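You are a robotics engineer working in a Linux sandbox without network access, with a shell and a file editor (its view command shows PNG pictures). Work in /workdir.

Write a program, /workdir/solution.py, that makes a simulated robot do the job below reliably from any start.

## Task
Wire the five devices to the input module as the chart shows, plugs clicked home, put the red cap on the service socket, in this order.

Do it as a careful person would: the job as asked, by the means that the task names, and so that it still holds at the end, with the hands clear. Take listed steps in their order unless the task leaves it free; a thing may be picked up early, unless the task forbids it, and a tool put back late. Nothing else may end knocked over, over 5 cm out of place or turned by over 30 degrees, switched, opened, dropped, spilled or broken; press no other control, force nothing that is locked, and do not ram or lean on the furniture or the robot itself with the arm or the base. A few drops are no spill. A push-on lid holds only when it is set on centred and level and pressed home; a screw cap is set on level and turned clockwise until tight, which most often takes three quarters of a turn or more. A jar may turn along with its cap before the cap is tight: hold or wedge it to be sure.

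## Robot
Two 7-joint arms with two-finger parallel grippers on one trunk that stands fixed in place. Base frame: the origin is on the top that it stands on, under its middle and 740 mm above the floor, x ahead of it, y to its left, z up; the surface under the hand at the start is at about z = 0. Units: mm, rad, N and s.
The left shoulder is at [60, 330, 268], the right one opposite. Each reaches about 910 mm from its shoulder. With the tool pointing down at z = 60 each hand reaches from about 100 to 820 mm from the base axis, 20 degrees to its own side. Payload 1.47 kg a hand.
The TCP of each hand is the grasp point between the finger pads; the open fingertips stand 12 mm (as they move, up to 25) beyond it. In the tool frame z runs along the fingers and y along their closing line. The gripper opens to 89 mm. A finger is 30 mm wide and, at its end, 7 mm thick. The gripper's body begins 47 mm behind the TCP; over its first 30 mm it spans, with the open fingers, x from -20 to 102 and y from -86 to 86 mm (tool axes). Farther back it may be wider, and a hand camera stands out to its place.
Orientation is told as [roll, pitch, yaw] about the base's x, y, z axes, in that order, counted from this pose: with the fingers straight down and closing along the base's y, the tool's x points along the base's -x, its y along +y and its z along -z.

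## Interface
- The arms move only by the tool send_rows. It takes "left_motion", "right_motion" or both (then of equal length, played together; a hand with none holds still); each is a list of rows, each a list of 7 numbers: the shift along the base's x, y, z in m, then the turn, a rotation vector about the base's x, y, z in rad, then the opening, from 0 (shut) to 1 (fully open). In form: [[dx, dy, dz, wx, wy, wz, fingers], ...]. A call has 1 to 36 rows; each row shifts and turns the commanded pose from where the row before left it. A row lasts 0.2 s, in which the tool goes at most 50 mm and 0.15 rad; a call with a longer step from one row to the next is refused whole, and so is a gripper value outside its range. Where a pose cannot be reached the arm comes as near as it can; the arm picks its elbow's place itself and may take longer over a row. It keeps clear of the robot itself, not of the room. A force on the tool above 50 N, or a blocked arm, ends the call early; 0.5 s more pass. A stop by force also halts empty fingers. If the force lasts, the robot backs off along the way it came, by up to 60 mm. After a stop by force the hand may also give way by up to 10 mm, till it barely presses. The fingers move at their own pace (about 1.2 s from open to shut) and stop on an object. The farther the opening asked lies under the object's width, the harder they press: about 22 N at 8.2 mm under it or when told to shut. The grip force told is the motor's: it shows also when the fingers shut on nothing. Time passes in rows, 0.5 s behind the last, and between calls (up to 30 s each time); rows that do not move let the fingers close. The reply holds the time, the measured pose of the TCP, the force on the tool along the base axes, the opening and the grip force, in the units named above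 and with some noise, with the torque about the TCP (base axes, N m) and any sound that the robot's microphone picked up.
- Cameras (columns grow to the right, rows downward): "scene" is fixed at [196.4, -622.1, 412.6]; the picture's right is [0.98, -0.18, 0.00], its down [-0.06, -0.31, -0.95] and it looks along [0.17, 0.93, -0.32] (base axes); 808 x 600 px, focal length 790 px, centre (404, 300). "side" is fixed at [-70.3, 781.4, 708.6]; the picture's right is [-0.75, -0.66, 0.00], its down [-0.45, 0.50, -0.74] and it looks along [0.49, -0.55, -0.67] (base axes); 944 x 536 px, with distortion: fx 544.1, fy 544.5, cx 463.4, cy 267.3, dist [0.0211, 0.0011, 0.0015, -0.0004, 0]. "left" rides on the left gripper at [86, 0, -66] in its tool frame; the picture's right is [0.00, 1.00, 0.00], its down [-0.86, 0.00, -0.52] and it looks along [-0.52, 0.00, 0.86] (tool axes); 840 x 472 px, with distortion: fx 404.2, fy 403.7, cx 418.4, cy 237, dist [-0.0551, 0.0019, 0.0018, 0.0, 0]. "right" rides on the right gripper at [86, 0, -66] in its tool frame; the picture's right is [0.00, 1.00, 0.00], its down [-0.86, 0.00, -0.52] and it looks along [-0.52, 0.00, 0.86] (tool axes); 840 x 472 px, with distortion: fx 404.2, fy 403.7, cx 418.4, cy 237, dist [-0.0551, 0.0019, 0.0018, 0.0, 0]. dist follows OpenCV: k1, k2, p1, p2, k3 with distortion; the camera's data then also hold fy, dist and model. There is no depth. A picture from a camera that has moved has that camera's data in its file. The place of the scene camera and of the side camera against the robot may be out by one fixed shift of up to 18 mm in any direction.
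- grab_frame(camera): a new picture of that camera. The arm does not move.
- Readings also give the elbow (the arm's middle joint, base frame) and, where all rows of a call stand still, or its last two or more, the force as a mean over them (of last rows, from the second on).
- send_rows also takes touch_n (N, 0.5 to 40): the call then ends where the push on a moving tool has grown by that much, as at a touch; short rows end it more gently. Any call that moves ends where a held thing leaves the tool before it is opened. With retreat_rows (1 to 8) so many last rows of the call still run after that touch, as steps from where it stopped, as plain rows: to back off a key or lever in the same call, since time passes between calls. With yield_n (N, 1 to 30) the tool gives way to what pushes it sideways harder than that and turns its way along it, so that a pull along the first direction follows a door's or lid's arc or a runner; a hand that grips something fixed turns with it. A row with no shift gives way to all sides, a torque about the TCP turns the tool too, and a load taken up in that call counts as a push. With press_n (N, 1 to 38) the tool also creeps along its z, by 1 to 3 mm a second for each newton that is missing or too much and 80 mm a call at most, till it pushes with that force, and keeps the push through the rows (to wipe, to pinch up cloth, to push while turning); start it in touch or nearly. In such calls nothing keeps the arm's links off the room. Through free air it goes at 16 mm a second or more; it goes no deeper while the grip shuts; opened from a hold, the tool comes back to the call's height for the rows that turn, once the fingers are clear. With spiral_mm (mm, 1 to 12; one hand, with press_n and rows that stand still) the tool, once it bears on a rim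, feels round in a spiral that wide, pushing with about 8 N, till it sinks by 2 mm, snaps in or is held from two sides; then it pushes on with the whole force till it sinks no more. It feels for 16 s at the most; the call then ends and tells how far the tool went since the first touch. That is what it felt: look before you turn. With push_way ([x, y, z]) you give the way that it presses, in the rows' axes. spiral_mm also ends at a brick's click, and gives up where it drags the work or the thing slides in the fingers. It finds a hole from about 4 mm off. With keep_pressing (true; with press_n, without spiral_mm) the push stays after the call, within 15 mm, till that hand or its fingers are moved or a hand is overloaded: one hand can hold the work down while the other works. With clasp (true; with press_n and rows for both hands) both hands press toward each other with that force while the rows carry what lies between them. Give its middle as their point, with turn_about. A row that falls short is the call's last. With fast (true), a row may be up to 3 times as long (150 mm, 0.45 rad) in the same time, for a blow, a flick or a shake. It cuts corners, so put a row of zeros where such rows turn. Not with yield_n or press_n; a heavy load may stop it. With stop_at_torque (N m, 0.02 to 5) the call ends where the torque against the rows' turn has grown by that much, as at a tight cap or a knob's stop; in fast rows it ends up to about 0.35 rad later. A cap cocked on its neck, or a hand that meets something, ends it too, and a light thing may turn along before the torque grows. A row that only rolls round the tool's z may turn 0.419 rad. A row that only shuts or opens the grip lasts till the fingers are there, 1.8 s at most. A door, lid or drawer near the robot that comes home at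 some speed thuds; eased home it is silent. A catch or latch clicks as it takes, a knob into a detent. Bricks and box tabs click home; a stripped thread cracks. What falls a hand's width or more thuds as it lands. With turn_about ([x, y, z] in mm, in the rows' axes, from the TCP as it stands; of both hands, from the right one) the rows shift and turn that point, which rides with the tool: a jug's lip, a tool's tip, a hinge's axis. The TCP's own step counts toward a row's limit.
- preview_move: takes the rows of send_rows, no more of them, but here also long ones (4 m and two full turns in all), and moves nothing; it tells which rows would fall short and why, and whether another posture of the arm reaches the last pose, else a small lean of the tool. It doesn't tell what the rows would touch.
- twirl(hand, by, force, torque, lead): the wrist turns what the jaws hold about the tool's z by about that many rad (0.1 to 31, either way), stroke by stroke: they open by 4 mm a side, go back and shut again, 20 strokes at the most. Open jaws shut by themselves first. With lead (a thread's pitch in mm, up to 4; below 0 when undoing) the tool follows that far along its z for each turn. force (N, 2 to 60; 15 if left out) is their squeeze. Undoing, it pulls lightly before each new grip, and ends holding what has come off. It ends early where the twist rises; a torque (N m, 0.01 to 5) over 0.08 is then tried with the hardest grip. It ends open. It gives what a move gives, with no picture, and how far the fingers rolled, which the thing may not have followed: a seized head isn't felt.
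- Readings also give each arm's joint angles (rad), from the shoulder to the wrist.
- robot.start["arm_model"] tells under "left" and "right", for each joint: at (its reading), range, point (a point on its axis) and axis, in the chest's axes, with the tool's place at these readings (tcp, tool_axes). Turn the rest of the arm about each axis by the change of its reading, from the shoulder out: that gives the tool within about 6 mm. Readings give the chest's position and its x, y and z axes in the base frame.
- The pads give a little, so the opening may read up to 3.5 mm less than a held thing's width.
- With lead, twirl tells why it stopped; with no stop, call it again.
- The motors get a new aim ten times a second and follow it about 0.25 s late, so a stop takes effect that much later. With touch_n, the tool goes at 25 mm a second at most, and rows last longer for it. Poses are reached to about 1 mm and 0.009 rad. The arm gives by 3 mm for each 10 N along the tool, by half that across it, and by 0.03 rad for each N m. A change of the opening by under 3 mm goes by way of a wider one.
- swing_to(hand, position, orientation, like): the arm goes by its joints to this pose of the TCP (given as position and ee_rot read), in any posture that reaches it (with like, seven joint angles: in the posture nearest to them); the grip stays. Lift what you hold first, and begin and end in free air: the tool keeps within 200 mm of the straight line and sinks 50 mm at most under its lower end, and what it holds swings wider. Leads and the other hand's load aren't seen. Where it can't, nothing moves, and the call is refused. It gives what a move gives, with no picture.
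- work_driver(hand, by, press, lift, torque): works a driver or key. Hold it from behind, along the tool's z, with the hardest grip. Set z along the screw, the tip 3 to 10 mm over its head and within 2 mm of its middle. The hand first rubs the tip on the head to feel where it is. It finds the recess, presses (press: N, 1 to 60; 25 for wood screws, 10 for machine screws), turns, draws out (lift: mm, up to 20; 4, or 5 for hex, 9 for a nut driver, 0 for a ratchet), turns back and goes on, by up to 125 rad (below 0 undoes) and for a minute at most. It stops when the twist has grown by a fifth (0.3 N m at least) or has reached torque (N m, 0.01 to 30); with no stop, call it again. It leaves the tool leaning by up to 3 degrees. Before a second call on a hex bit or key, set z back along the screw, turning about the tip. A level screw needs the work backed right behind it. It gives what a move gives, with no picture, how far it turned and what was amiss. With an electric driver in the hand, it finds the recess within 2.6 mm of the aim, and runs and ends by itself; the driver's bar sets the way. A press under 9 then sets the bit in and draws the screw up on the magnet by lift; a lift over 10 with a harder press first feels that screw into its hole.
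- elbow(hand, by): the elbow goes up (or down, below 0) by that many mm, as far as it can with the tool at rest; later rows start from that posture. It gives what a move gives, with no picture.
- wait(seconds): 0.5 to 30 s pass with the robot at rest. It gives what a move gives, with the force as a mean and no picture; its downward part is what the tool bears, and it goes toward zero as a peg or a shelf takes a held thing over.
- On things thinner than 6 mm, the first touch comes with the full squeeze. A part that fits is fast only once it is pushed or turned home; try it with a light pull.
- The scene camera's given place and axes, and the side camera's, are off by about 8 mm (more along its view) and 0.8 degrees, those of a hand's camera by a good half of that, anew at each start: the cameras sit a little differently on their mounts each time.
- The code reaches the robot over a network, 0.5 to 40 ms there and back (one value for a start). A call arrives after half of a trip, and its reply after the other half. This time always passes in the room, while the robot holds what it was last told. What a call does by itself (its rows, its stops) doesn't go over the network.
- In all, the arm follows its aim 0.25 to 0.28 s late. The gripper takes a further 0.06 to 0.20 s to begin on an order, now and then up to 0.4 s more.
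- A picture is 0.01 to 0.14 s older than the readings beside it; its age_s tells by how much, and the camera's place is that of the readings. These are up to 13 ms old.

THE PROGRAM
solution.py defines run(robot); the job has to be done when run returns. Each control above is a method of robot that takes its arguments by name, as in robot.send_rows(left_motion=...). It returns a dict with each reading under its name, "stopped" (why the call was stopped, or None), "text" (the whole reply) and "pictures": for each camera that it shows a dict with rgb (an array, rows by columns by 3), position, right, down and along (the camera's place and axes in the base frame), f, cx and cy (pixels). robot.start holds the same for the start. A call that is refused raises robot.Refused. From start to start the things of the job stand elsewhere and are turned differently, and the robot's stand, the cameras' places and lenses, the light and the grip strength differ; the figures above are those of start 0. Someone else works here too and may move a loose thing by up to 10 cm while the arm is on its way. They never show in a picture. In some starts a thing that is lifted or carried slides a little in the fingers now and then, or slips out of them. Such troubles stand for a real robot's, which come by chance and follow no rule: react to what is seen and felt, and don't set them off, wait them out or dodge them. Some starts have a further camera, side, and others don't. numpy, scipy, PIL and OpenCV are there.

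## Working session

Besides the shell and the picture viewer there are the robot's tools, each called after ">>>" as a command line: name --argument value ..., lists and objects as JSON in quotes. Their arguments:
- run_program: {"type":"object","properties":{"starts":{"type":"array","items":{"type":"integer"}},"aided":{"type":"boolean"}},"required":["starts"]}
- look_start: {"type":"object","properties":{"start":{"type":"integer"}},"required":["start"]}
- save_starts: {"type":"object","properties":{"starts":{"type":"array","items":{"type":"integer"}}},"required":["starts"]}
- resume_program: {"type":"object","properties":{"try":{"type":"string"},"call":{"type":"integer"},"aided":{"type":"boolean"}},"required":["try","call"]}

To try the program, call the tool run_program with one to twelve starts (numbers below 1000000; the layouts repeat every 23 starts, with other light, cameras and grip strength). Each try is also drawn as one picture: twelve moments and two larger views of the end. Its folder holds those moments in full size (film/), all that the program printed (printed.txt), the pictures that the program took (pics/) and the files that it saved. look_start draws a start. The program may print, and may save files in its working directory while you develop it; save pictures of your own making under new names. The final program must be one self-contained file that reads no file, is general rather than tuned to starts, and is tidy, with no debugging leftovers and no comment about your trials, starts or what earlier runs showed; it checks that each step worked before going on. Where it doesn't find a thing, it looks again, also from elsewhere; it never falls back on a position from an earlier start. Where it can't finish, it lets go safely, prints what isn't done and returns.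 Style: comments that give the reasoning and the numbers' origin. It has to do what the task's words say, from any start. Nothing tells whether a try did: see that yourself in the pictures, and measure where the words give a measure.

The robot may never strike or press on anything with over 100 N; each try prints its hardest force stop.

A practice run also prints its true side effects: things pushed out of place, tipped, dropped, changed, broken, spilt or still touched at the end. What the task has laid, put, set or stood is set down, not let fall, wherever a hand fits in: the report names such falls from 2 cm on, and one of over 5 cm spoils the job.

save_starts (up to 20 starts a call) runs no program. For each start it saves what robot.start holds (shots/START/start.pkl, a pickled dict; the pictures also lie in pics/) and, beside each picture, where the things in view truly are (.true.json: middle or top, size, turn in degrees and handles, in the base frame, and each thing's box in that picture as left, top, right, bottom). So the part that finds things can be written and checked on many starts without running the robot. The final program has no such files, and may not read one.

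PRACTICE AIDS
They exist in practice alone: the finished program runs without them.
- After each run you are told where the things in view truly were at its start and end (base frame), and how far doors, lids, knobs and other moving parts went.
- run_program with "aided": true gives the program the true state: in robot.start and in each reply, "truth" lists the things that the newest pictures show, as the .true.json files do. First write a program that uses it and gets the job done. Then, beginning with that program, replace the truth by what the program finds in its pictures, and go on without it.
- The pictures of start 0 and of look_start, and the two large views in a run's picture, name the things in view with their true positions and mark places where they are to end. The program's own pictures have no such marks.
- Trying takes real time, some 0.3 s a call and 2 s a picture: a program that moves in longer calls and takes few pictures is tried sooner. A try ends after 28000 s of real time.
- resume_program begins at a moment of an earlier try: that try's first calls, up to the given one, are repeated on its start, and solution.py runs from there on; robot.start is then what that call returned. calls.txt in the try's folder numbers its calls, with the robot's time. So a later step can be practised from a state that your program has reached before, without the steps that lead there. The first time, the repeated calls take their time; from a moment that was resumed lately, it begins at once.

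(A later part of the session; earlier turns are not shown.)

```bash
cd /workdir && sed -n 290,356p src/70_job.py; cat dev_tail.py; cat build.sh
```

```text
                clear, end = grasp.pose.moved(grasp.pull), place if plugging else laid_at(grasp.grip, place)
                options.append((grasp, [grasp.pose.at_height(TRAVEL_Z), grasp.pose, clear,
                                        *carrying_way(grasp.grip, clear, end, roll)]))
        return options

    def bring_arm(self, socket, plug, goal):
        """Engage an arm that can make this move, or else one that can look at the plug."""
        grasps, setbacks = self.ranked(plug_grasps, socket, plug, []), self.setbacks[socket]
        if self.needs_only_a_press(socket, plug):
            ways = [[grasp.pose.at_height(TRAVEL_Z), grasp.pose] for grasp in grasps if grasp.pluggable]
            if self.engage_able((plug.centre[1],), ways[:8], setbacks):
                return
        for place in self.destinations(socket, plug, goal):
            ways = [way for _, way in self.suitable(grasps, socket, place)]
            if self.engage_able((plug.centre[1], place.centre[1]), ways, setbacks):
                return
        choices = self.arm_choices((plug.centre[1],))
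        self.engage(*choices[setbacks % len(choices)], (plug.centre[1],))

    def move_a_plug(self):
        socket, plug, goal = self.choose_move()
        try:
            # What the look from above shows may change the plan.
            for _ in range(4):
                self.bring_arm(socket, plug, goal)
                views, looked_at = self.look_over(*plug.centre[:2]), (self.hand, plug)
                self.update(views)
                socket, plug, goal = self.choose_move(socket)
                if self.hand is looked_at[0] and np.linalg.norm(plug.centre - looked_at[1].centre) < 45:
                    break
            else:
                raise Trouble("the plugs keep changing their places")
            if self.needs_only_a_press(socket, plug):
                self.press_again(socket, plug, views)
            else:
                self.carry_out(socket, plug, goal, views)
        except self.failures:
            self.setbacks[socket] += 1
            raise

    def needs_only_a_press(self, socket, plug):
        """Whether the plug is all but home. One that is farther out, or stays out, is plugged in anew."""
        return is_in_mouth(plug, socket) and plug.at(NUT_FRONT)[0] > -3.5 and self.pressings[socket] < 2

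    def press_again(self, socket, plug, views):
        """Push on such a plug. If it was latched all along it does not click, so the next look decides."""
        hand, lead = self.hand, LEAD_OF[socket]
        self.pressings[socket] += 1
        grasp = next((grasp for grasp in self.ranked(plug_grasps, socket, plug, views)
                      if grasp.pluggable and hand.reaches(grasp.pose.at_height(TRAVEL_Z), grasp.pose)), None)
        if not grasp:
            raise Trouble(f"no way to press on the plug in {socket}")
        self.pick(lead, plug, grasp, views)
        self.loose[lead] = [other for other in self.loose[lead] if other is not plug]
        # A latched plug is as stiff as a wall, so the push builds up slowly; the arm gives by some 12 mm.
        hand.move(hand.pose.moved((NOSE_LENGTH + 14) * AHEAD), step=0.8, settle=0, touch_n=PUSH_N)
        self.leave_home(socket)

    def draw_out(self, socket, plug, views, worth):
        """Draw the plug out backward by its cable, if that costs less than it is worth. True if done."""
        hand, lead = self.hand, LEAD_OF[socket]
        worth += 3 * (self.setbacks[socket] // 2) - 2.5 - 2 * self.stagings[socket]
        if worth < 0 or plug.cable is None or is_in_mouth(plug, socket):
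            return False
        for grasp in self.ranked(cable_grasps, socket, plug, views):
            if grasp.cost > worth:
                break


# ======== development only ========
import pickle, time, traceback
np.set_printoptions(precision=1, suppress=True, linewidth=200)
T0 = time.time(); SUM = []; LOG = []; CTX = ['start']; DET = open('detail.txt', 'w')
def det(*a): print(*a, file=DET, flush=True)
def note(*a): SUM.append(' '.join(map(str, a)))
_print = print
def print(*a, **k):
    if not k:
        note(*a); det('PRINT', *a)
        if str(a[0]).startswith(('   push', '   held', '    ')): return
        a = (' '.join(map(str, a))[:900 if 'Traceback' in str(a[0]) or 'Error' in str(a[0]) else 110],)
    _print(*a, **k)
def _wrap(cls, name, after):
    f = getattr(cls, name)
    def g(self, *a, **k):
        try: r = f(self, *a, **k)
        except Exception as e:
            after(self, a, k, e); raise
        after(self, a, k, r); return r
    setattr(cls, name, g)
def _ctx(cls, name, show=lambda s, *a, **k: ''):
    f = getattr(cls, name)
    def g(self, *a, **k):
        CTX.append(name); t = show(self, *a, **k); det('>>', name, t)
        if t: SUM.append(t)
        try: return f(self, *a, **k)
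        finally: CTX.pop()
    setattr(cls, name, g)
def _look(self):
    o = self.robot.grab_frame(camera=self.name); c = o['pictures'][self.name]
    LOG.append(dict(hand=self.name, cam={**c, 'rgb': cv2.imencode('.png', c['rgb'])[1]}, opening=float(self.reading('opening')), cal=self.calibration.copy(),
                    tag=CTX[-1], truth=o.get('truth', []), p=self.pose.tcp, R=self.pose.axes))
    det('   pic', len(LOG) - 1, CTX[-1])
    return View(c, float(self.reading('opening')), self.calibration)
Hand.look = _look
def _moved(s, a, k, r):
    ex = [l.replace('the force on the tool changed by as much as was asked', 'TOUCH').split('; the commanded')[0][:150] for l in s.reply['text'].split('\n') if not l.startswith(('left_', 'right_', 'clock', 'chest', 'left joints', 'right joints', 'stops so far', 'hardest press'))]
    det('  ', s.name[0], s.reply['clock'], s.pose.tcp, 'e', s.pose.tcp - a[-1].tcp if a else '', 'f', s.reading('wrist_force'), 'o', s.reading('opening'), {q: k[q] for q in k if q.endswith(('_n', '_mm'))} or '', ex or '')
    if any('heard' in l and 'snap' not in l or 'leant' in l for l in ex): note('   ', s.reply['clock'], CTX[-1], [l for l in ex if 'heard' in l or 'leant' in l])
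    if s.reading('elbow')[2] < 330: note('    elbow low', s.reading('elbow'), CTX[-1], s.pose.tcp)
_wrap(Hand, 'move', _moved)
_wrap(Hand, 'reaches', lambda s, a, k, r: r is True or det('   unreachable', s.name, s.posture, a[1 % len(a)].tcp, a[-1].tcp))
_wrap(Hand, 'calibrate', lambda s, a, k, r: det('cal', s.name, s.calibration))
P = lambda p: f"({p.centre[0]:.0f},{p.centre[1]:.0f},{p.centre[2]:.0f} h{p.heading:.0f} p{p.pitch:.0f} s{p.score:.2f})"
_wrap(Job, 'update', lambda s, a, k, r: det('   loose', {l[:3]: ' '.join(map(P, v)) for l, v in s.loose.items() if v}))
_wrap(Job, 'take_stock', lambda s, a, k, r: note('stock', sum(map(len, s.loose.values())), [(l[:3], round(p.centre[1]), {k[:3]: round(v) for k, v in p.covers.items()}) for l in s.loose for p in s.loose[l] if p.covers], s.cap and P(s.cap)))
_wrap(Job, 'choose_move', lambda s, a, k, r: det('   choice', r if isinstance(r, Exception) else (r[0], P(r[1]), r[2])))
for n in ('put_down', 'plug_in', 'recover', 'check_wiring', 'put_cap_on', 'scan_half', 'look_over', 'bring_arm'): _ctx(Job, n)
_ctx(Job, 'lay_down', lambda s, so, g, p: f'   lay {P(p)}'); _ctx(Hand, 'calibrate'); _ctx(Job, 'check_cap', lambda s, c: f'clicked {c}')
_wrap(Hand, 'take_posture', lambda s, a, k, r: det('   posture', s.name, a, s.reply['clock'], s.reading('joint angles').round(2).tolist()))
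_wrap(Job, 'push_home', lambda s, a, k, r: r is True or print('   push', CTX[-1], 'no snap', s.hand.pose.tcp))
_wrap(Job, 'draw_out', lambda s, a, k, r: r is False or note('   DRAW worth', round(a[3], 1), '->', P(a[1]), r if r is not True else ''))
_ctx(Job, 'draw_out')
_ctx(Job, 'carry_out', lambda s, so, p, g, v: f"{s.hand.reply['clock']:.0f}s #{len(LOG)} {s.hand.name[0]}{s.hand.posture[0]} {LEAD_OF[so]} {so} {P(p)} {'STAGE' if g == STAGED else ''}{'HOOKED' * p.hooked} {' '.join(k[:3] + str(round(d)) for k, d in p.covers.items())}")
_ctx(Job, 'pick', lambda s, l, p, g, v: '' if g.cost < 1.5 and g.pluggable else f"   cost {g.cost:.1f} gap {g.gap} {P(g.grip)}")
def _fn(name, after):
    f = globals()[name]
    def g(*a, **k):
        r = f(*a, **k); after(a, r); return r
    globals()[name] = g
def _held(a, r):
    d = r.at(NOSE) - a[2].at(NOSE); t = f"   held {P(r)} nose moved {d}"; det(t)
    if np.abs(d).max() > 2.5: print(t)
_fn('fit_held_plug', _held)
_fn('seating', lambda a, r: r is not None and det('   seating', a[2], r))
_fn('fit_cap', lambda a, r: det('   fit_cap', len(a[0]), r.centre, round(r.pitch), round(r.score, 2), 'moved', r.centre - a[1].centre))
_run = run
def run(robot):
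    t = time.process_time()
    try: _run(robot)
    except Exception: print(traceback.format_exc()[-900:])
    finally:
        pickle.dump(LOG, open('log.pkl', 'wb')); open('sum.txt', 'w').write('\n'.join(SUM) + '\n'); print('cpu', round(time.process_time() - t), 'MB', __import__('resource').getrusage(0).ru_maxrss // 1024, 'min', round((time.time() - T0) / 60))
_ang = lambda p: f"t{np.degrees(np.arcsin(-p.axes[2, 0])):.0f} h{np.degrees(np.arctan2(-p.axes[1, 0], -p.axes[0, 0])):.0f}"
_ctx(Job, 'pick_cap', lambda s, p, v: f"{s.hand.reply['clock']:.0f}s #{len(LOG)} {s.hand.name[0]}{s.hand.posture[0]} cap {P(s.cap)} {_ang(p)} cost {s.cap_cost(p, v, 1.5):.1f}")
_wrap(Job, 'move_cap', lambda s, a, k, r: s.cap and note('   cap left', P(s.cap), _ang(s.hand.pose)))
_ctx(Job, 'look_at_cap')
_ctx(Job, 'press_again', lambda s, so, p, v: f"{s.hand.reply['clock']:.0f}s #{len(LOG)} PRESS {so} {P(p)}"); _ctx(Job, 'slip_free')
#!/bin/sh
cd /workdir; cat src/*.py > solution.py
[ "$1" = final ] || cat dev_tail.py >> solution.py
python3 -m py_compile solution.py
```

```bash
cd /workdir && cat src/50_hand.py src/40_plan.py
```

```text
# ---------------------------------------------------------------- the hands

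FULL_GAP = 88.7
TOOL_DOWN = np.diag([-1.0, 1.0, -1.0])  # the tool's axes where its orientation reads zero
TRAVEL_Z = 175.0  # before the station nothing but the arms is nearly this high

# The last joint cannot pass the place where the hand heads the way of the forearm. So an arm has
# two postures, with the elbow outside or inside the hand, and changes between them by a swing.
# Each has: joint angles (the same for both arms), a resting place and the span of y that it serves
# well, both in the base frame with y counted toward the arm's own side.
POSTURES = {
    "inward": ((0.9, -0.99, -0.62, 2.31, -0.51, 1.7, -2.69), (330, 380, 330), (-130, 380)),
    "outward": ((-0.95, -0.66, 0.16, 2.31, 0.1, 1.48, 2.32), (280, 520, 330), (330, 620)),
}
# The elbow is folded as far as it goes when the wrist, 247 mm behind the TCP in the arm's model, is
# 215 mm from the shoulder. To come nearer still, the arm drops its elbow toward the table.
LEFT_SHOULDER, WRIST_BEHIND, LEAST_FOLD = np.array([60.0, 330, 268]), 247.0, 212.0


@dataclass
class Pose:
    """The TCP and the tool's axes, as columns."""
    tcp: np.ndarray
    axes: np.ndarray

    def moved(self, shift):
        return Pose(self.tcp + shift, self.axes)

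    def at_height(self, z):
        return self.moved((z - self.tcp[2]) * UP)

    def to_tool(self, thing):
        return Plug((thing.centre - self.tcp) @ self.axes, thing.axis @ self.axes)

    def from_tool(self, thing):
        return Plug(self.tcp + self.axes @ thing.centre, self.axes @ thing.axis)


def aim(x, y, z, tilt=0, heading=0, roll=0):
    """A pose with the camera behind the fingers; with a tilt these point ahead as well as down."""
    return Pose(np.array([x, y, z], float), turn(UP, heading) @ turn(AHEAD, roll) @ turn(LEFT, -tilt) @ TOOL_DOWN)


def heard(reply, sound):
    """How often the microphone picked up this sound during a call."""
    return sum(line.count(sound) for line in reply["text"].splitlines() if line.startswith("heard"))


class Hand:
    """One arm with its gripper and camera, addressed in the station's frame."""

    def __init__(self, robot, name):
        self.robot, self.name = robot, name
        self.side = 1 if name == "left" else -1
        self.reply = robot.start
        self.gap = FULL_GAP
        self.calibration = np.zeros(10)
        self.miss = np.zeros(3)  # by how much the last move missed its end
        self.pops = []  # where the hand was when a latch was heard to let go

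    def call(self, control, **arguments):
        """Use a control of the robot, keep its readings and listen for latches."""
        self.reply = getattr(self.robot, control)(**arguments)
        self.pops += [self.pose.tcp] * heard(self.reply, "pop")
        return self.reply

    def reading(self, what):
        return np.array(self.reply[f"{self.name}_{what}"], float)

    @property
    def to_base(self):
        return turn(UP, self.calibration[9])

    def from_base(self, pose):
        return Pose((pose.tcp - self.calibration[6:9]) @ self.to_base, self.to_base.T @ pose.axes)

    @property
    def pose(self):
        axes = Rotation.from_euler("xyz", self.reading("ee_rot")).as_matrix() @ TOOL_DOWN
        return self.from_base(Pose(self.reading("position"), axes))

    @property
    def force(self):
        return self.reading("wrist_force") @ self.to_base

    @property
    def posture(self):
        return "inward" if self.reading("joint angles")[6] < 0 else "outward"

    def holds(self, width):
        """Whether the shut fingers stand as they do on a thing of this width."""
        return width - 2 < self.reading("opening") < width + 2.5

    def between_pads(self, thing):
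        """A thing that the fingers have just shut on, in the tool's frame; the pads have lined it up."""
        grip = self.pose.to_tool(thing)
        return Plug(grip.centre * (1, 0, 1), unit(grip.axis * (1, 0, 1)))

    def own_side(self, y):
        """A y of the station as the distance from the robot's middle toward this arm's side."""
        return self.side * (y + self.calibration[7])

    def rows(self, way, step, swing):
        """Rows from the measured pose through the way's poses; so errors do not add up.

        Half of a miss is play in the joints, which the next move takes up by itself.
        """
        rows, here = [], self.pose.moved(-self.miss / 2)
        for there in way:
            shift = self.to_base @ (there.tcp - here.tcp)
            spin = self.to_base @ Rotation.from_matrix(there.axes @ here.axes.T).as_rotvec()
            count = int(max(np.linalg.norm(shift) / step, np.linalg.norm(spin) / swing)) + 1
            rows += [[*(shift / count / 1000).tolist(), *(spin / count).tolist(), self.gap / FULL_GAP]] * count
            here = there
        return rows

    def fold(self, *way):
        """The least distance of the wrist from its shoulder on the way through these poses."""
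        wrists = np.array([pose.tcp - WRIST_BEHIND * pose.axes[:, 2] for pose in (*way, way[-1])])
        between = np.linspace(wrists[:-1], wrists[1:], 12) @ self.to_base.T + self.calibration[6:9]
        return np.linalg.norm(between - LEFT_SHOULDER * (1, self.side, 1), axis=2).min()

    def reaches(self, *way):
        if self.fold(*way) < LEAST_FOLD:
            return False
        preview = self.robot.preview_move(**{f"{self.name}_motion": self.rows(way, 1000, 4)})
        return "fall short" not in preview["text"]

    def move(self, *way, gap=None, step=45, settle=2, **feel):
        """Go through these poses, then stand still for some rows. Only a touch may end it early.

        A long move misses its end by some 1.5 mm in each direction, a short one by half of that.
        """
        if way and self.fold(self.pose, *way) < min(LEAST_FOLD - 10, self.fold(self.pose) - 2):
            raise OutOfReach(f"the {self.name} hand would come too near its shoulder")
        if gap is not None:
            self.gap = gap
        rows = self.rows(way, step, 0.14) + [[0] * 6 + [self.gap / FULL_GAP]] * settle
        self.miss = np.zeros(3)
        for first in range(0, len(rows), 36):
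            stopped = self.call("send_rows", **{f"{self.name}_motion": rows[first:first + 36]}, **feel)["stopped"]
            if stopped and feel and "passed its limit" not in stopped and "left the tool" not in stopped:
                break
            if stopped:
                raise Trouble(stopped)
        if way:
            miss = self.pose.tcp - way[-1].tcp
            if "out of reach" in self.reply["text"] and np.linalg.norm(miss) > 4:
                raise OutOfReach(f"the {self.name} arm fell short")
            if settle and not stopped:
                self.miss = np.clip(miss, -4, 4)
        return self.reply

    def travel(self, goal, **options):
        """Go to a pose by way of the travelling height."""
        here = self.pose
        if np.linalg.norm(goal.tcp[:2] - here.tcp[:2]) < 40:
            return self.move(goal, **options)
        way = [pose.at_height(TRAVEL_Z) for pose in (here, goal) if pose.tcp[2] < TRAVEL_Z - 10]
        return self.move(*way, goal, **options)

    def resting_place(self, posture):
        x, y, z = POSTURES[posture][1]
        return aim(x, self.side * y, z)

    def swing(self, posture):
        self.miss = np.zeros(3)
        self.call("swing_to", hand=self.name, position=self.resting_place(posture).tcp.tolist(),
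                  orientation=[0, 0, 0], like=list(POSTURES[posture][0]))

    def park(self):
        place = self.from_base(self.resting_place(self.posture))
        if np.linalg.norm(self.pose.tcp - place.tcp) > 20:
            try:
                self.travel(place, settle=0)
            except OutOfReach:
                # A swing may stray by 200 mm and sink by 50, so it starts above the tallest device.
                with contextlib.suppress(OutOfReach):
                    self.move(self.pose.at_height(place.tcp[2]), settle=0)
                self.swing(self.posture)

    def take_posture(self, posture):
        """Park with this posture's very joint angles; the elbow drifts in use, up to the joints' ends."""
        self.park()
        if np.abs(self.reading("joint angles") - POSTURES[posture][0]).max() > 0.25:
            self.swing(posture)

    def look(self):
        picture = self.robot.grab_frame(camera=self.name)["pictures"][self.name]
        return View(picture, float(self.reading("opening")), self.calibration)

    def look_down(self, x, ys, z=TRAVEL_Z, tilt=-18, gap=FULL_GAP):
        """Pictures of the bench from above these places, or from as near as the posture allows."""
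        low, high = POSTURES[self.posture][2]
        own = self.own_side(np.array(ys, float))
        # Closer than 300 mm ahead of the base the wrist meets its own shoulder, and nearer than
        # 75 mm to the faces the gripper's back would stand over the tallest device.
        x = np.clip(x, -130, -75)
        ys = np.array(ys) + self.side * (max(low - 70 - own.min(), 0) + min(high + 50 - own.max(), 0))
        views = []
        for y in sorted(ys, key=lambda y: abs(y - self.pose.tcp[1])):
            with contextlib.suppress(OutOfReach):
                self.travel(aim(x, y, z, tilt), gap=gap)
            views.append(self.look())
        return views

    def calibrate(self, station):
        """Find the sockets, given a rough place of the station, and fit the camera's mount to them.

        Turning and tilting the hand between the pictures tells the mount's errors from the station's.
        """
        self.calibration[6:10] = station
        middle = self.side * np.clip(self.own_side(self.side * 60), -30, 170) - station[1]
        for x, aside, z in ((-160, 0, 200), (-150, -110, 220), (-150, 110, 220), (-130, -220, 260)):
            self.travel(aim(x, middle + self.side * aside, z, 22), gap=0)
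            view = self.look()
            row = match_socket_row(view)
            if row:
                break
        else:
            raise Trouble(f"the {self.name} camera does not find the sockets")
        self.calibration[6:9] += self.to_base @ row[0]
        self.calibration[9] += row[1]
        view.place(self.calibration)
        sightings = [sight_sockets(view, 12)]
        self.calibration, error = adjust(self.calibration, sightings)
        middle = self.side * np.clip(self.own_side(self.side * 40), -30, 190) - self.calibration[7]
        for x, aside, z, *angles in ((-115, -60, 115, 30, 25, 0), (-115, 60, 115, 30, -25, 0),
                                     (-85, 25, 90, 22, 0, 0), (-80, -25, TRAVEL_Z, -10, 0, 12 * self.side)):
            pose = aim(x, middle + aside, z, *angles)
            if self.reaches(pose):
                with contextlib.suppress(OutOfReach):
                    self.move(pose)
                sightings.append(sight_sockets(self.look(), 12 if len(sightings) < 3 else 6))
                self.calibration, error = adjust(self.calibration, sightings)
        if sum(len(points) for _, points, _ in sightings) < 15 or error > 0.8:
            raise Trouble(f"the {self.name} camera could not be calibrated")


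# ---------------------------------------------------------------- the order of the plugs
#
# The leads are light and stiff, and a seated plug pops out when some 5 N bear on its tail. So the
# order matters: a wired cable hangs over what lies before its socket, a lead that is lifted drags
# the one on top of it, and a plug carried over the lead on top of its own twists the two together.
# Where no order avoids that, a plug is first staged: laid down before its own socket.

LYING, STAGED, WIRED = range(3)
LANE_X = -85.0  # plugs travel sideways with their middle here, the nose 10 mm behind wired tails
ALONG_PLUG = np.array([[NOSE], [14], [0], [-14]])


def staged(socket):
    return Plug(np.array([-80.0, SOCKET_Y[socket], NUT_R]), AHEAD)


def lead_course(first, second):
    """The lead from nose to nose, seen from above: a Bezier curve as long as the cable."""
    t = np.linspace(0, 1, 48)[:, None]
    handles = np.arange(10.0, 300, 5)[:, None, None]
    a, b = first.at(TAIL), second.at(TAIL)
    curves = ((1 - t) ** 3 * a + 3 * (1 - t) ** 2 * t * (a - handles * first.axis)
              + 3 * (1 - t) * t ** 2 * (b - handles * second.axis) + t ** 3 * b)
    lengths = np.linalg.norm(np.diff(curves, axis=1), axis=2).sum(1)
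    cable = curves[np.abs(lengths - CABLE_LENGTH).argmin()]
    return np.vstack([first.at(ALONG_PLUG), cable, second.at(ALONG_PLUG[::-1])])[:, :2]


def crossings(line, other):
    """Where along a polyline, from 0 to 1, another one crosses it."""
    line, other = line @ (1, 1j), other @ (1, 1j)
    side = lambda a, b: ((b[None] - a[:-1, None]) * np.diff(a).conj()[:, None]).imag > 0
    first, second = side(line, other), side(other, line)
    crossed = (first[:, 1:] != first[:, :-1]) & (second[:, 1:] != second[:, :-1]).T
    return np.nonzero(crossed)[0] / (len(line) - 1)


def finger_cost(plug, course, wired):
    """How badly another lead, with these ends wired, is in the way of fingers that take this plug."""
    offset = course - plug.at(-6)[:2]
    along = unit(plug.axis[:2])
    # The open fingers cover 34 x 44 mm of the table; at the height of a socket they are wider.
    inside = np.minimum(17 - np.abs(offset @ along), 22 - np.abs(offset @ (-along[1], along[0])))
    run = np.concatenate([[0], np.cumsum(np.linalg.norm(np.diff(course, axis=0), axis=1))])
    from_end = np.array([run, run[-1] - run])
    on_plug, from_socket = from_end.min(0) < 50, np.where(np.array(wired)[:, None], from_end, np.inf).min(0)
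    inside += np.where(on_plug, NUT_R, CABLE_R) + 8 * ramp(from_socket, 110, 60)
    weight = 3 + 5 * np.maximum(on_plug, ramp(from_socket, 230, 130)) + 8 * ramp(from_socket, 90, 60)
    return (weight * ramp(inside, -10, 8) ** 2).max()


def carry_path(start, goal):
    return np.array([start.centre[:2], (LANE_X, start.centre[1]), (LANE_X, goal.centre[1]), goal.centre[:2]])


def plan_moves(plugs, wired):
    """For each move (socket, STAGED or WIRED) that can come next, the least cost of the whole job.

    plugs gives for every socket the plug meant for it. This is dynamic programming over the
    3^10 states of the ten plugs. The costs rank the risks: 2.5 for handling a plug once more,
    about 3 for disturbing a loose cable, 8 and more for bearing on a plug or on a wired cable.
    """
    sockets = [socket for pair in CHART.values() for socket in pair]
    leads = list(CHART)
    poses = [(plugs[socket], staged(socket), seated(socket)) for socket in sockets]
    now = [WIRED if socket in wired else LYING for socket in sockets]
    pairs = list(itertools.product(range(3), repeat=2))
    courses = [{(a, b): lead_course(poses[2 * k][a], poses[2 * k + 1][b]) for a, b in pairs} for k in range(5)]

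    @functools.cache
    def crossed(end, state, mate, j, other):
        """Where lead j crosses this end's lead, from 0 at this end to 1 at its mate."""
        k, second = divmod(end, 2)
        own = courses[k][mate, state][::-1] if second else courses[k][state, mate]
        return crossings(own, courses[j][other])

    def burial(end, mate, j, other):
        """How near its plug lead j lies over an end that has not been moved, from 0 (not at all) to 1."""
        covers, at_present = poses[end][LYING].covers, (now[2 * j], now[2 * j + 1])
        nearness = lambda mate, other: ramp(crossed(end, LYING, mate, j, other).min(initial=1), 0.6, 0.1)
        if other == at_present:
            return ramp(covers.get(leads[j], np.inf), 220, 20)
        # What is moved comes to lie on top, unless this end is on top of it already.
        return nearness(mate, other) * (leads[j] in covers or nearness(now[end ^ 1], at_present) == 0)

    @functools.cache
    def in_the_way(end, state, j, other):
        return finger_cost(poses[end][state], courses[j][other], [mode == WIRED for mode in other])

    def spread(table, ends):
        """A table over the states of some plugs, shaped to broadcast over those of all ten."""
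        return table.transpose(np.argsort(ends)).reshape([3 if end in ends else 1 for end in range(10)])

    def move_cost(end, start, goal):
        beside = [finger_cost(poses[end][start], mate.at(ALONG_PLUG)[:, :2], (False, False)) for mate in poses[end ^ 1]]
        total = spread(np.float32(beside) + 2.5 * (goal == STAGED), (end ^ 1,))
        path = carry_path(poses[end][start], poses[end][goal])
        for j in set(range(5)) - {end // 2}:
            table = np.zeros((3, 3, 3), np.float32)
            for other in pairs:
                passes = len(crossings(path, courses[j][other])) > 0
                fingers = in_the_way(end, start, j, other) + (goal == STAGED) * in_the_way(end, goal, j, other)
                for mate in range(3):
                    over = passes or len(crossed(end, goal, mate, j, other)) > len(crossed(end, start, mate, j, other))
                    buried = burial(end, mate, j, other) * (start == LYING)
                    twists, drags = 7 * over * np.sqrt(buried), 3 * buried ** 2 * (other != (WIRED, WIRED))
                    table[(mate, *other)] = fingers + 1.5 * over + twists + drags
            total = total + spread(table, (end ^ 1, 2 * j, 2 * j + 1))
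        return total

    moves = {(end, start, goal): move_cost(end, start, goal) for end in range(10) if sockets[end] not in wired
             for start, goal in itertools.combinations(range(3), 2)}
    where = lambda end, state: (slice(None),) * end + (slice(state, state + 1),)
    remaining = np.full((3,) * 10, np.inf, np.float32)
    remaining[(WIRED,) * 10] = 0
    for _ in range(20):  # no plan has more moves
        for (end, start, goal), cost in moves.items():
            here = remaining[where(end, start)]
            np.minimum(here, cost + remaining[where(end, goal)], out=here)
    at = lambda end, state: (*now[:end], state, *now[end + 1:])
    return {(sockets[end], goal): float(cost[at(end, 0)] + remaining[at(end, goal)])
            for (end, start, goal), cost in moves.items() if start == LYING}
```

```bash
cd /workdir && cat src/30_find.py
```

```text
# ---------------------------------------------------------------- plugs

# The edges of a plug that a picture is probed for, measured on rectified pictures. Points of the
# outline, taken on both sides, are (place, radius, slope of the profile, layer of the picture);
# points of rims across the plug are (place, radius, angle from the camera's side, layer).
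BODY_SIDES = [(s, 7.1, 0, OWN) for s in (-14, -10, -6, -2, 3)]
SHOULDER_SIDES = [(-15.4, 7.0, 0.35, OWN), (-16.5, 6.35, 0.76, OWN), (-18, 5.2, 0.76, OWN)]
TAIL_SIDES = [(-24, 3.6, 0.1, OWN), (-27, 3.25, 0.1, OWN), (-33, 2.0, 0, OWN)]
RIM_ANGLES = (-45, -32, -19, -6, 6, 19, 32, 45)
LYING_EDGES = (np.array(BODY_SIDES + SHOULDER_SIDES + TAIL_SIDES + [(25, 4.0, 0, BLACK)]),
               np.array([(5.1, BODY_R, angle, OWN) for angle in RIM_ANGLES]
                        + [(28.2, 3.4, angle, BLACK) for angle in RIM_ANGLES[::2]]))
# A held plug is seen from behind: the nut hides the nose, the pads mirror the body's sides, and
# the outline runs round the body's rear rim, which takes in all slopes up to the shoulder's.
HELD_EDGES = (np.array([(-16.5, 7.0, slope, OWN) for slope in (0.1, 0.3, 0.42, 0.55)]
                       + [(TAIL, 3.2, slope, OWN) for slope in (0.3, 0.45, 0.55)]
                       + [BODY_SIDES[-1], TAIL_SIDES[0], (-35, 2.1, 0, OWN)]),
              np.array([(5.8, BODY_R, angle, DIM) for angle in RIM_ANGLES]))


def edge_match(view, lead, centres, axes, probe, held=False):
    """How well the picture shows a plug in each of these poses, from about 0 to 1.

    Each edge point counts the colour just inside it less the colour just outside.
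    """
    sides, rims = HELD_EDGES if held else LYING_EDGES
    toward = unit(view.eye - centres)
    across = unit(np.cross(axes, toward))
    facing = np.cross(across, axes)
    lean = ((axes * toward).sum(1) / (facing * toward).sum(1))[:, None]
    triples = lambda *parts: np.stack(np.broadcast_arrays(*parts), -1)

    s, radius, slope, side_layer = np.tile(sides, (2, 1)).T
    cos = np.clip(slope * lean, -0.9, 0.9)  # a cone's outline wanders round it in a slant view
    sin = np.sqrt(1 - cos ** 2) * np.repeat([1, -1], len(sides))
    side_points, side_outward = triples(s, radius * cos, radius * sin), unit(triples(-slope, cos, sin))

    s, radius, angle, rim_layer = rims.T
    # Seen from ahead, it is the far half of the nose's rim that stands out.
    cos = np.cos(np.radians(angle)) * np.where((lean > 0) & (s > NUT_FRONT), -1, 1)
    rim_points = triples(s, radius * cos, radius * np.sin(np.radians(angle)))
    rim_outward = triples(np.minimum(np.hypot(1, lean), 2), 0 * cos, 0)

    frames = np.stack([axes, facing, across], 1)
    points = centres[:, None] + np.concatenate([side_points, rim_points], 1) @ frames
    outward = probe * np.concatenate([side_outward, rim_outward], 1) @ frames
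    inside, outside = (view.sample(view.layers(lead), points + way * outward) for way in (-1, 1))
    layer = np.concatenate([side_layer, rim_layer]).astype(int)
    steps = (inside - outside)[:, np.arange(len(layer)), layer]
    return (steps if held else steps * np.minimum(inside, outside)[..., OPEN]).mean(1)


def pointing(heading, pitch):
    heading, pitch = np.radians(heading), np.radians(pitch)
    return np.stack([np.cos(heading) * np.cos(pitch), np.sin(heading) * np.cos(pitch),
                     np.sin(pitch) + 0 * heading], -1)


def climb(merit, start, spread, rounds=10):
    """Cross-entropy search. The merit gets a batch of guesses and a probe distance that shrinks."""
    random = np.random.default_rng(0)
    best, scatter = np.array(start, float), np.diag(np.square(spread))
    for probe in np.geomspace(2.0, 0.6, rounds):
        guesses = random.multivariate_normal(best, scatter, 200, method="eigh")
        elite = guesses[np.argsort(merit(guesses, probe))[-20:]]
        scatter = 0.3 * scatter + 0.7 * (elite - best).T @ (elite - best) / len(elite)
        best = elite.mean(0)
    return best


def lying_misfit(centres, axes):
    """A plug cannot sink into the table, and mostly it lies flat on it."""
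    lowest = centres[:, 2] - NUT_R + np.minimum(NUT_FRONT * axes[:, 2], SHOULDER * axes[:, 2])
    return (0.02 * np.maximum(-lowest - 0.5, 0) + 0.004 * np.minimum(np.abs(lowest), 5)
            + 0.4 * np.minimum(np.abs(axes[:, 2]), 0.08))


def fit_plug(views, lead, guess, spread=(2, 2, 2, 6, 4)):
    """The pose near the guess that agrees best with the pictures."""
    def match(poses, probe):
        axes = pointing(poses[:, 3], poses[:, 4])
        return np.mean([edge_match(view, lead, poses[:, :3], axes, probe) for view in views], 0)

    def merit(poses, probe):
        return match(poses, probe) - lying_misfit(poses[:, :3], pointing(poses[:, 3], poses[:, 4]))

    pose = climb(merit, [*guess.centre, guess.heading, guess.pitch], spread)
    return Plug(pose[:3], pointing(*pose[3:]), match(pose[None], 1.3)[0])


def fit_held_plug(view, lead, expected):
    """The pose of the plug between the pads, which may have pitched and slid since the grasp.

    The pads fix its side and heading. One picture tells little of its distance from the camera, so
    of the poses that look alike the one that has slid least is taken, and down rather than along.
    """
    across = view.tool_axes[:, 1]
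    up = np.cross(expected.axis, across) * np.sign(np.cross(expected.axis, across)[2])
    frame = np.array([expected.axis, across, up])

    def poses(changes):
        return expected.centre + changes[:, :3] @ frame, pointing(changes[:, 3], changes[:, 4]) @ frame

    def merit(changes, probe):
        unlikely = np.abs(changes) @ (0.03, 0.01, 0.012, 0.01, 0.004)
        return edge_match(view, lead, *poses(changes), probe, held=True) - unlikely

    starts = [(0, 0, rise, 0, pitch) for rise in (0, -4, -8) for pitch in (-8, 0, 12)]
    found = np.array([climb(merit, start, (1.5, 0.6, 2, 1, 5)) for start in starts])
    centre, axis = poses(found[[merit(found, 0.8).argmax()]])
    return Plug(centre[0], axis[0], edge_match(view, lead, centre, axis, 1.0, held=True)[0])


BENCH_X, BENCH_Y = np.arange(-350.0, 40), np.arange(-520.0, 480)  # where loose things may lie


def disc_mean(image, radius):
    disc = cv2.getStructuringElement(cv2.MORPH_ELLIPSE, (2 * radius + 1, 2 * radius + 1))
    return cv2.filter2D(image, -1, disc / np.float32(disc.sum()))


def from_above(view, name, z):
    """A colour's map of the bench at 1 px to the mm, true to scale for things at height z."""
    return view.sample(view.colours[name] * view.open_table, plane_grid((0, 0, z), AHEAD, BENCH_X, LEFT, BENCH_Y))


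def find_plugs(views, lead):
    """All plugs of this lead that the pictures show, the surest first."""
    plugs = []
    for view in views:
        # A disc of 11 mm fits into a plug's body, while a cable fills only half of it.
        for row, column in peaks(disc_mean(from_above(view, lead, 10), 5), 0.62, 9)[:6]:
            spot = np.array([BENCH_X[row], BENCH_Y[column], 10])
            if any(np.linalg.norm(view.slide_to_height(spot, plug.centre[2]) - plug.at(-5)) < 14
                   for plug in plugs if plug.score > 0.65):
                continue
            seeing = [other for other in views if other.shows(spot)] or [view]
            heights = (7.5, 12, 18, 25, 32, 39, SOCKET_Z) if len(seeing) > 1 else (7.5,)
            z, heading, s = np.array(list(itertools.product(heights, range(0, 360, 10), range(-16, 3, 3)))).T
            axes = pointing(heading, 0)
            centres = view.slide_to_height(spot, z[:, None]) - s[:, None] * axes
            match = np.mean([edge_match(other, lead, centres, axes, 2.5) for other in seeing], 0)
            k = np.argmax(match - lying_misfit(centres, axes))
            if match[k] > 0.2:
                plug = fit_plug(seeing, lead, Plug(centres[k], axes[k]))
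                if plug.score > 0.3:
                    plugs.append(plug)
    plugs.sort(key=lambda plug: -plug.score)
    return [plug for k, plug in enumerate(plugs)
            if all(np.linalg.norm(plug.centre - surer.centre) > 15 for surer in plugs[:k])]


def seating(views, lead, socket):
    """How far the plug stands out of its socket: inf if it is not there, None if that is hidden."""
    seeing = [view for view in views if view.shows(seated(socket).at(-8), 10)]
    if not seeing:
        return None

    def match(guesses, probe):
        """Guesses are: how far it stands out, and how far it sags and leans aside about its nose's middle."""
        axes = pointing(guesses[:, 2], guesses[:, 1])
        centres = socket_point(socket) + NOSE_LENGTH / 2 * (AHEAD - axes) - (NUT_FRONT + guesses[:, :1]) * axes
        return np.mean([edge_match(view, lead, centres, axes, probe) for view in seeing], 0)

    def merit(guesses, probe):
        # One picture cannot tell a plug that stands out from one that sags; a plug that is home does neither.
        return match(guesses, probe) - np.abs(guesses) @ (0.003, 0.006, 0.006)

    coarse = box_corners(range(-2, 12), range(-3, 16, 3), range(-6, 7, 3))
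    best = climb(merit, coarse[merit(coarse, 1.2).argmax()], (1.5, 2, 2))
    return best[0] if match(best[None], 1.2)[0] > 0.3 else np.inf


# ---------------------------------------------------------------- cables

TRACE_STEP = 6.0


def showing(views, lead, points):
    """How much each point has the lead's colour, as a mean over the pictures that show it."""
    open_to = np.array([view.sample(view.open_table, points) for view in views])
    colours = np.array([view.sample(view.colours[lead], points) for view in views])
    return (open_to * colours).sum(0) / np.maximum(open_to.sum(0), 1)


def trace_cable(views, lead, plug):
    """Points along the half of the cable behind this plug, from a beam search for its colour."""
    bends, rises = np.array(list(itertools.product(range(-24, 25, 6), (-3, -1.5, 0, 1.5, 3)))).T
    paths, headings, merits = plug.at(TAIL)[None, None], np.array([plug.heading + 180]), np.zeros(1)
    for _ in range(int(CABLE_LENGTH / 2 / TRACE_STEP)):
        turned = headings[:, None] + bends
        points = paths[:, -1, None] + TRACE_STEP * pointing(turned, 0) + rises[:, None] * UP
        points[..., 2] = np.maximum(points[..., 2], CABLE_R)
        aside = 1.3 * pointing(turned + 90, 0)
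        # Both flanks should have the colour; a cable bends and rises little, and tends to the table.
        gains = (merits[:, None] + sum(showing(views, lead, points + side * aside) for side in (-1, 1)) / 2
                 - (bends / 45) ** 2 - 0.03 * np.abs(rises) - 0.004 * points[..., 2]).ravel()
        points, turned, order = points.reshape(-1, 3), turned.ravel(), np.argsort(-gains)[:600]
        unlike = np.unique(np.c_[points[order] / 1.5, turned[order] / 6].round(), axis=0, return_index=True)[1]
        best = order[np.sort(unlike)[:80]]
        paths = np.concatenate([paths[best // len(bends)], points[best, None]], 1)
        headings, merits = turned[best], gains[best]
    return paths[0]


def find_covers(views, lead, plug):
    """For each lead that lies over this plug's body or cable, how far behind the tail it first does."""
    line = np.vstack([plug.centre, plug.cable])
    knots = np.r_[TAIL, TRACE_STEP * np.arange(len(plug.cable))]
    run = np.arange(TAIL, knots[-1])
    points = np.stack([np.interp(run, knots, column) for column in line.T], 1)
    covers = {}
    for other in set(CHART) - {lead}:
        places = []
        for view in views:
            hidden = view.sample((view.colours[other] - view.colours[lead]) * view.open_table, points)
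            # Where the trace has lost the cable, its own colour does not come back on both sides.
            own = view.sample(view.colours[lead], points) > 0.5
            between = (np.cumsum(own) > 0) & (np.cumsum(own[::-1])[::-1] > 3)
            places += run[between & (np.convolve(hidden, np.ones(3) / 3, "same") > 0.4)][:1].tolist()
        if len(places) >= min(len(views), 2):
            covers[other] = np.median(places)
    return covers


def clutter(views, leads, points):
    """How sure it is that one of these leads passes through each point: all views must agree."""
    open_to = np.array([view.sample(view.open_table, points) for view in views])
    shown = [np.array([view.sample(view.colours[lead], points) for view in views]) for lead in leads]
    return np.max([np.maximum(colour, 1 - open_to).min(0) for colour in shown], 0) * open_to.max(0)


# ---------------------------------------------------------------- the cap

def cap_match(view, centres, axes, probe):
    """How well the red in the picture ends on the outline of a cap in each of these poses."""
    toward = unit(view.eye - centres)
    first = unit(np.cross(toward, (0.9, 0.1, -0.4)))
    angles = np.radians(np.arange(0, 360, 12))[:, None]
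    outward = np.cos(angles) * first[:, None] + np.sin(angles) * np.cross(toward, first)[:, None]
    along = (outward * axes[:, None]).sum(2, keepdims=True)
    # In each direction the outline is made by the cylinder's point that lies farthest out.
    points = (centres[:, None] + CAP_HEIGHT / 2 * np.clip(20 * along, -1, 1) * axes[:, None]
              + CAP_R * unit(outward - 0.999 * along * axes[:, None]))
    inside, outside = (view.sample(view.colours["red"], points + way * probe * outward) for way in (-1, 1))
    return (inside - outside).mean(1)


def fit_cap(views, guess, firm=(0, 0, 0.01), across=LEFT, lean=0.0):
    """The pose near the guess that agrees best with the pictures.

    firm is what each mm away from the guess costs along x, y and z; with lean, the cap may also
    have turned by about so many degrees round the axis across.
    """
    def axes(changes):
        return Rotation.from_rotvec(np.radians(changes[:, 3:]) * across).apply(guess.axis)

    def match(changes, probe):
        return np.mean([cap_match(view, guess.centre + changes[:, :3], axes(changes), probe) for view in views], 0)

    def merit(changes, probe):
        return match(changes, probe) - np.abs(changes) @ (*firm, 0.002)

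    change = climb(merit, np.zeros(4), (2.5, 2, 2.5, lean), 12)[None]
    return Plug(guess.centre + change[0, :3], axes(change)[0], match(change, 1.3)[0])


def on_its_side(cap):
    return abs(cap.pitch) < 45


def tell_ends(views, cap):
    """The same cap with its axis toward the closed end."""
    view = max(views, key=lambda view: abs(unit(view.eye - cap.centre) @ cap.axis) * view.shows(cap.centre))
    near = cap.axis * np.sign((view.eye - cap.centre) @ cap.axis)
    first = unit(np.cross(near, (0.5, 0.5, 0.7)))
    angles = np.radians(np.arange(0, 360, 15))[:, None]
    around = np.cos(angles) * first + np.sin(angles) * np.cross(near, first)
    inside, rim = (np.median(view.sample(view.grey, cap.centre + CAP_HEIGHT / 2 * near + radius * around))
                   for radius in (4.5, 7.6))
    # The closed end is evenly lit, while the hollow has 0.5 to 0.8 of its rim's brightness.
    return Plug(cap.centre, near if inside > 0.87 * rim else -near, cap.score)


def find_cap(views):
    """The cap on the bench, or None: a red spot with no more red around it, unlike the tray."""
    best = None
    for view in views:
        red = from_above(view, "red", CAP_HEIGHT / 2)
        for row, column in peaks(disc_mean(red, 9) - disc_mean(red, 26), 0.45, 15)[:4]:
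            spot = np.array([BENCH_X[row], BENCH_Y[column], CAP_HEIGHT / 2])
            seeing = [other for other in views if other.shows_well(spot)] or [view]
            firm = (0, 0, 0.01 if len(seeing) > 1 else 0.05)
            caps = [fit_cap(seeing, Plug(spot, UP), firm)]
            if 0.35 < caps[0].score < 0.85:  # a middling match: it may lie on its side
                caps += [fit_cap(seeing, Plug(view.slide_to_height(spot, CAP_R), pointing(heading, 0)), firm, UP, 12)
                         for heading in range(0, 180, 45)]
            cap = max(caps, key=lambda cap: cap.score + 0.03 * cap.axis[2])
            if cap.score > (best.score if best else 0.55):
                best = tell_ends(seeing, cap)
    return best
```

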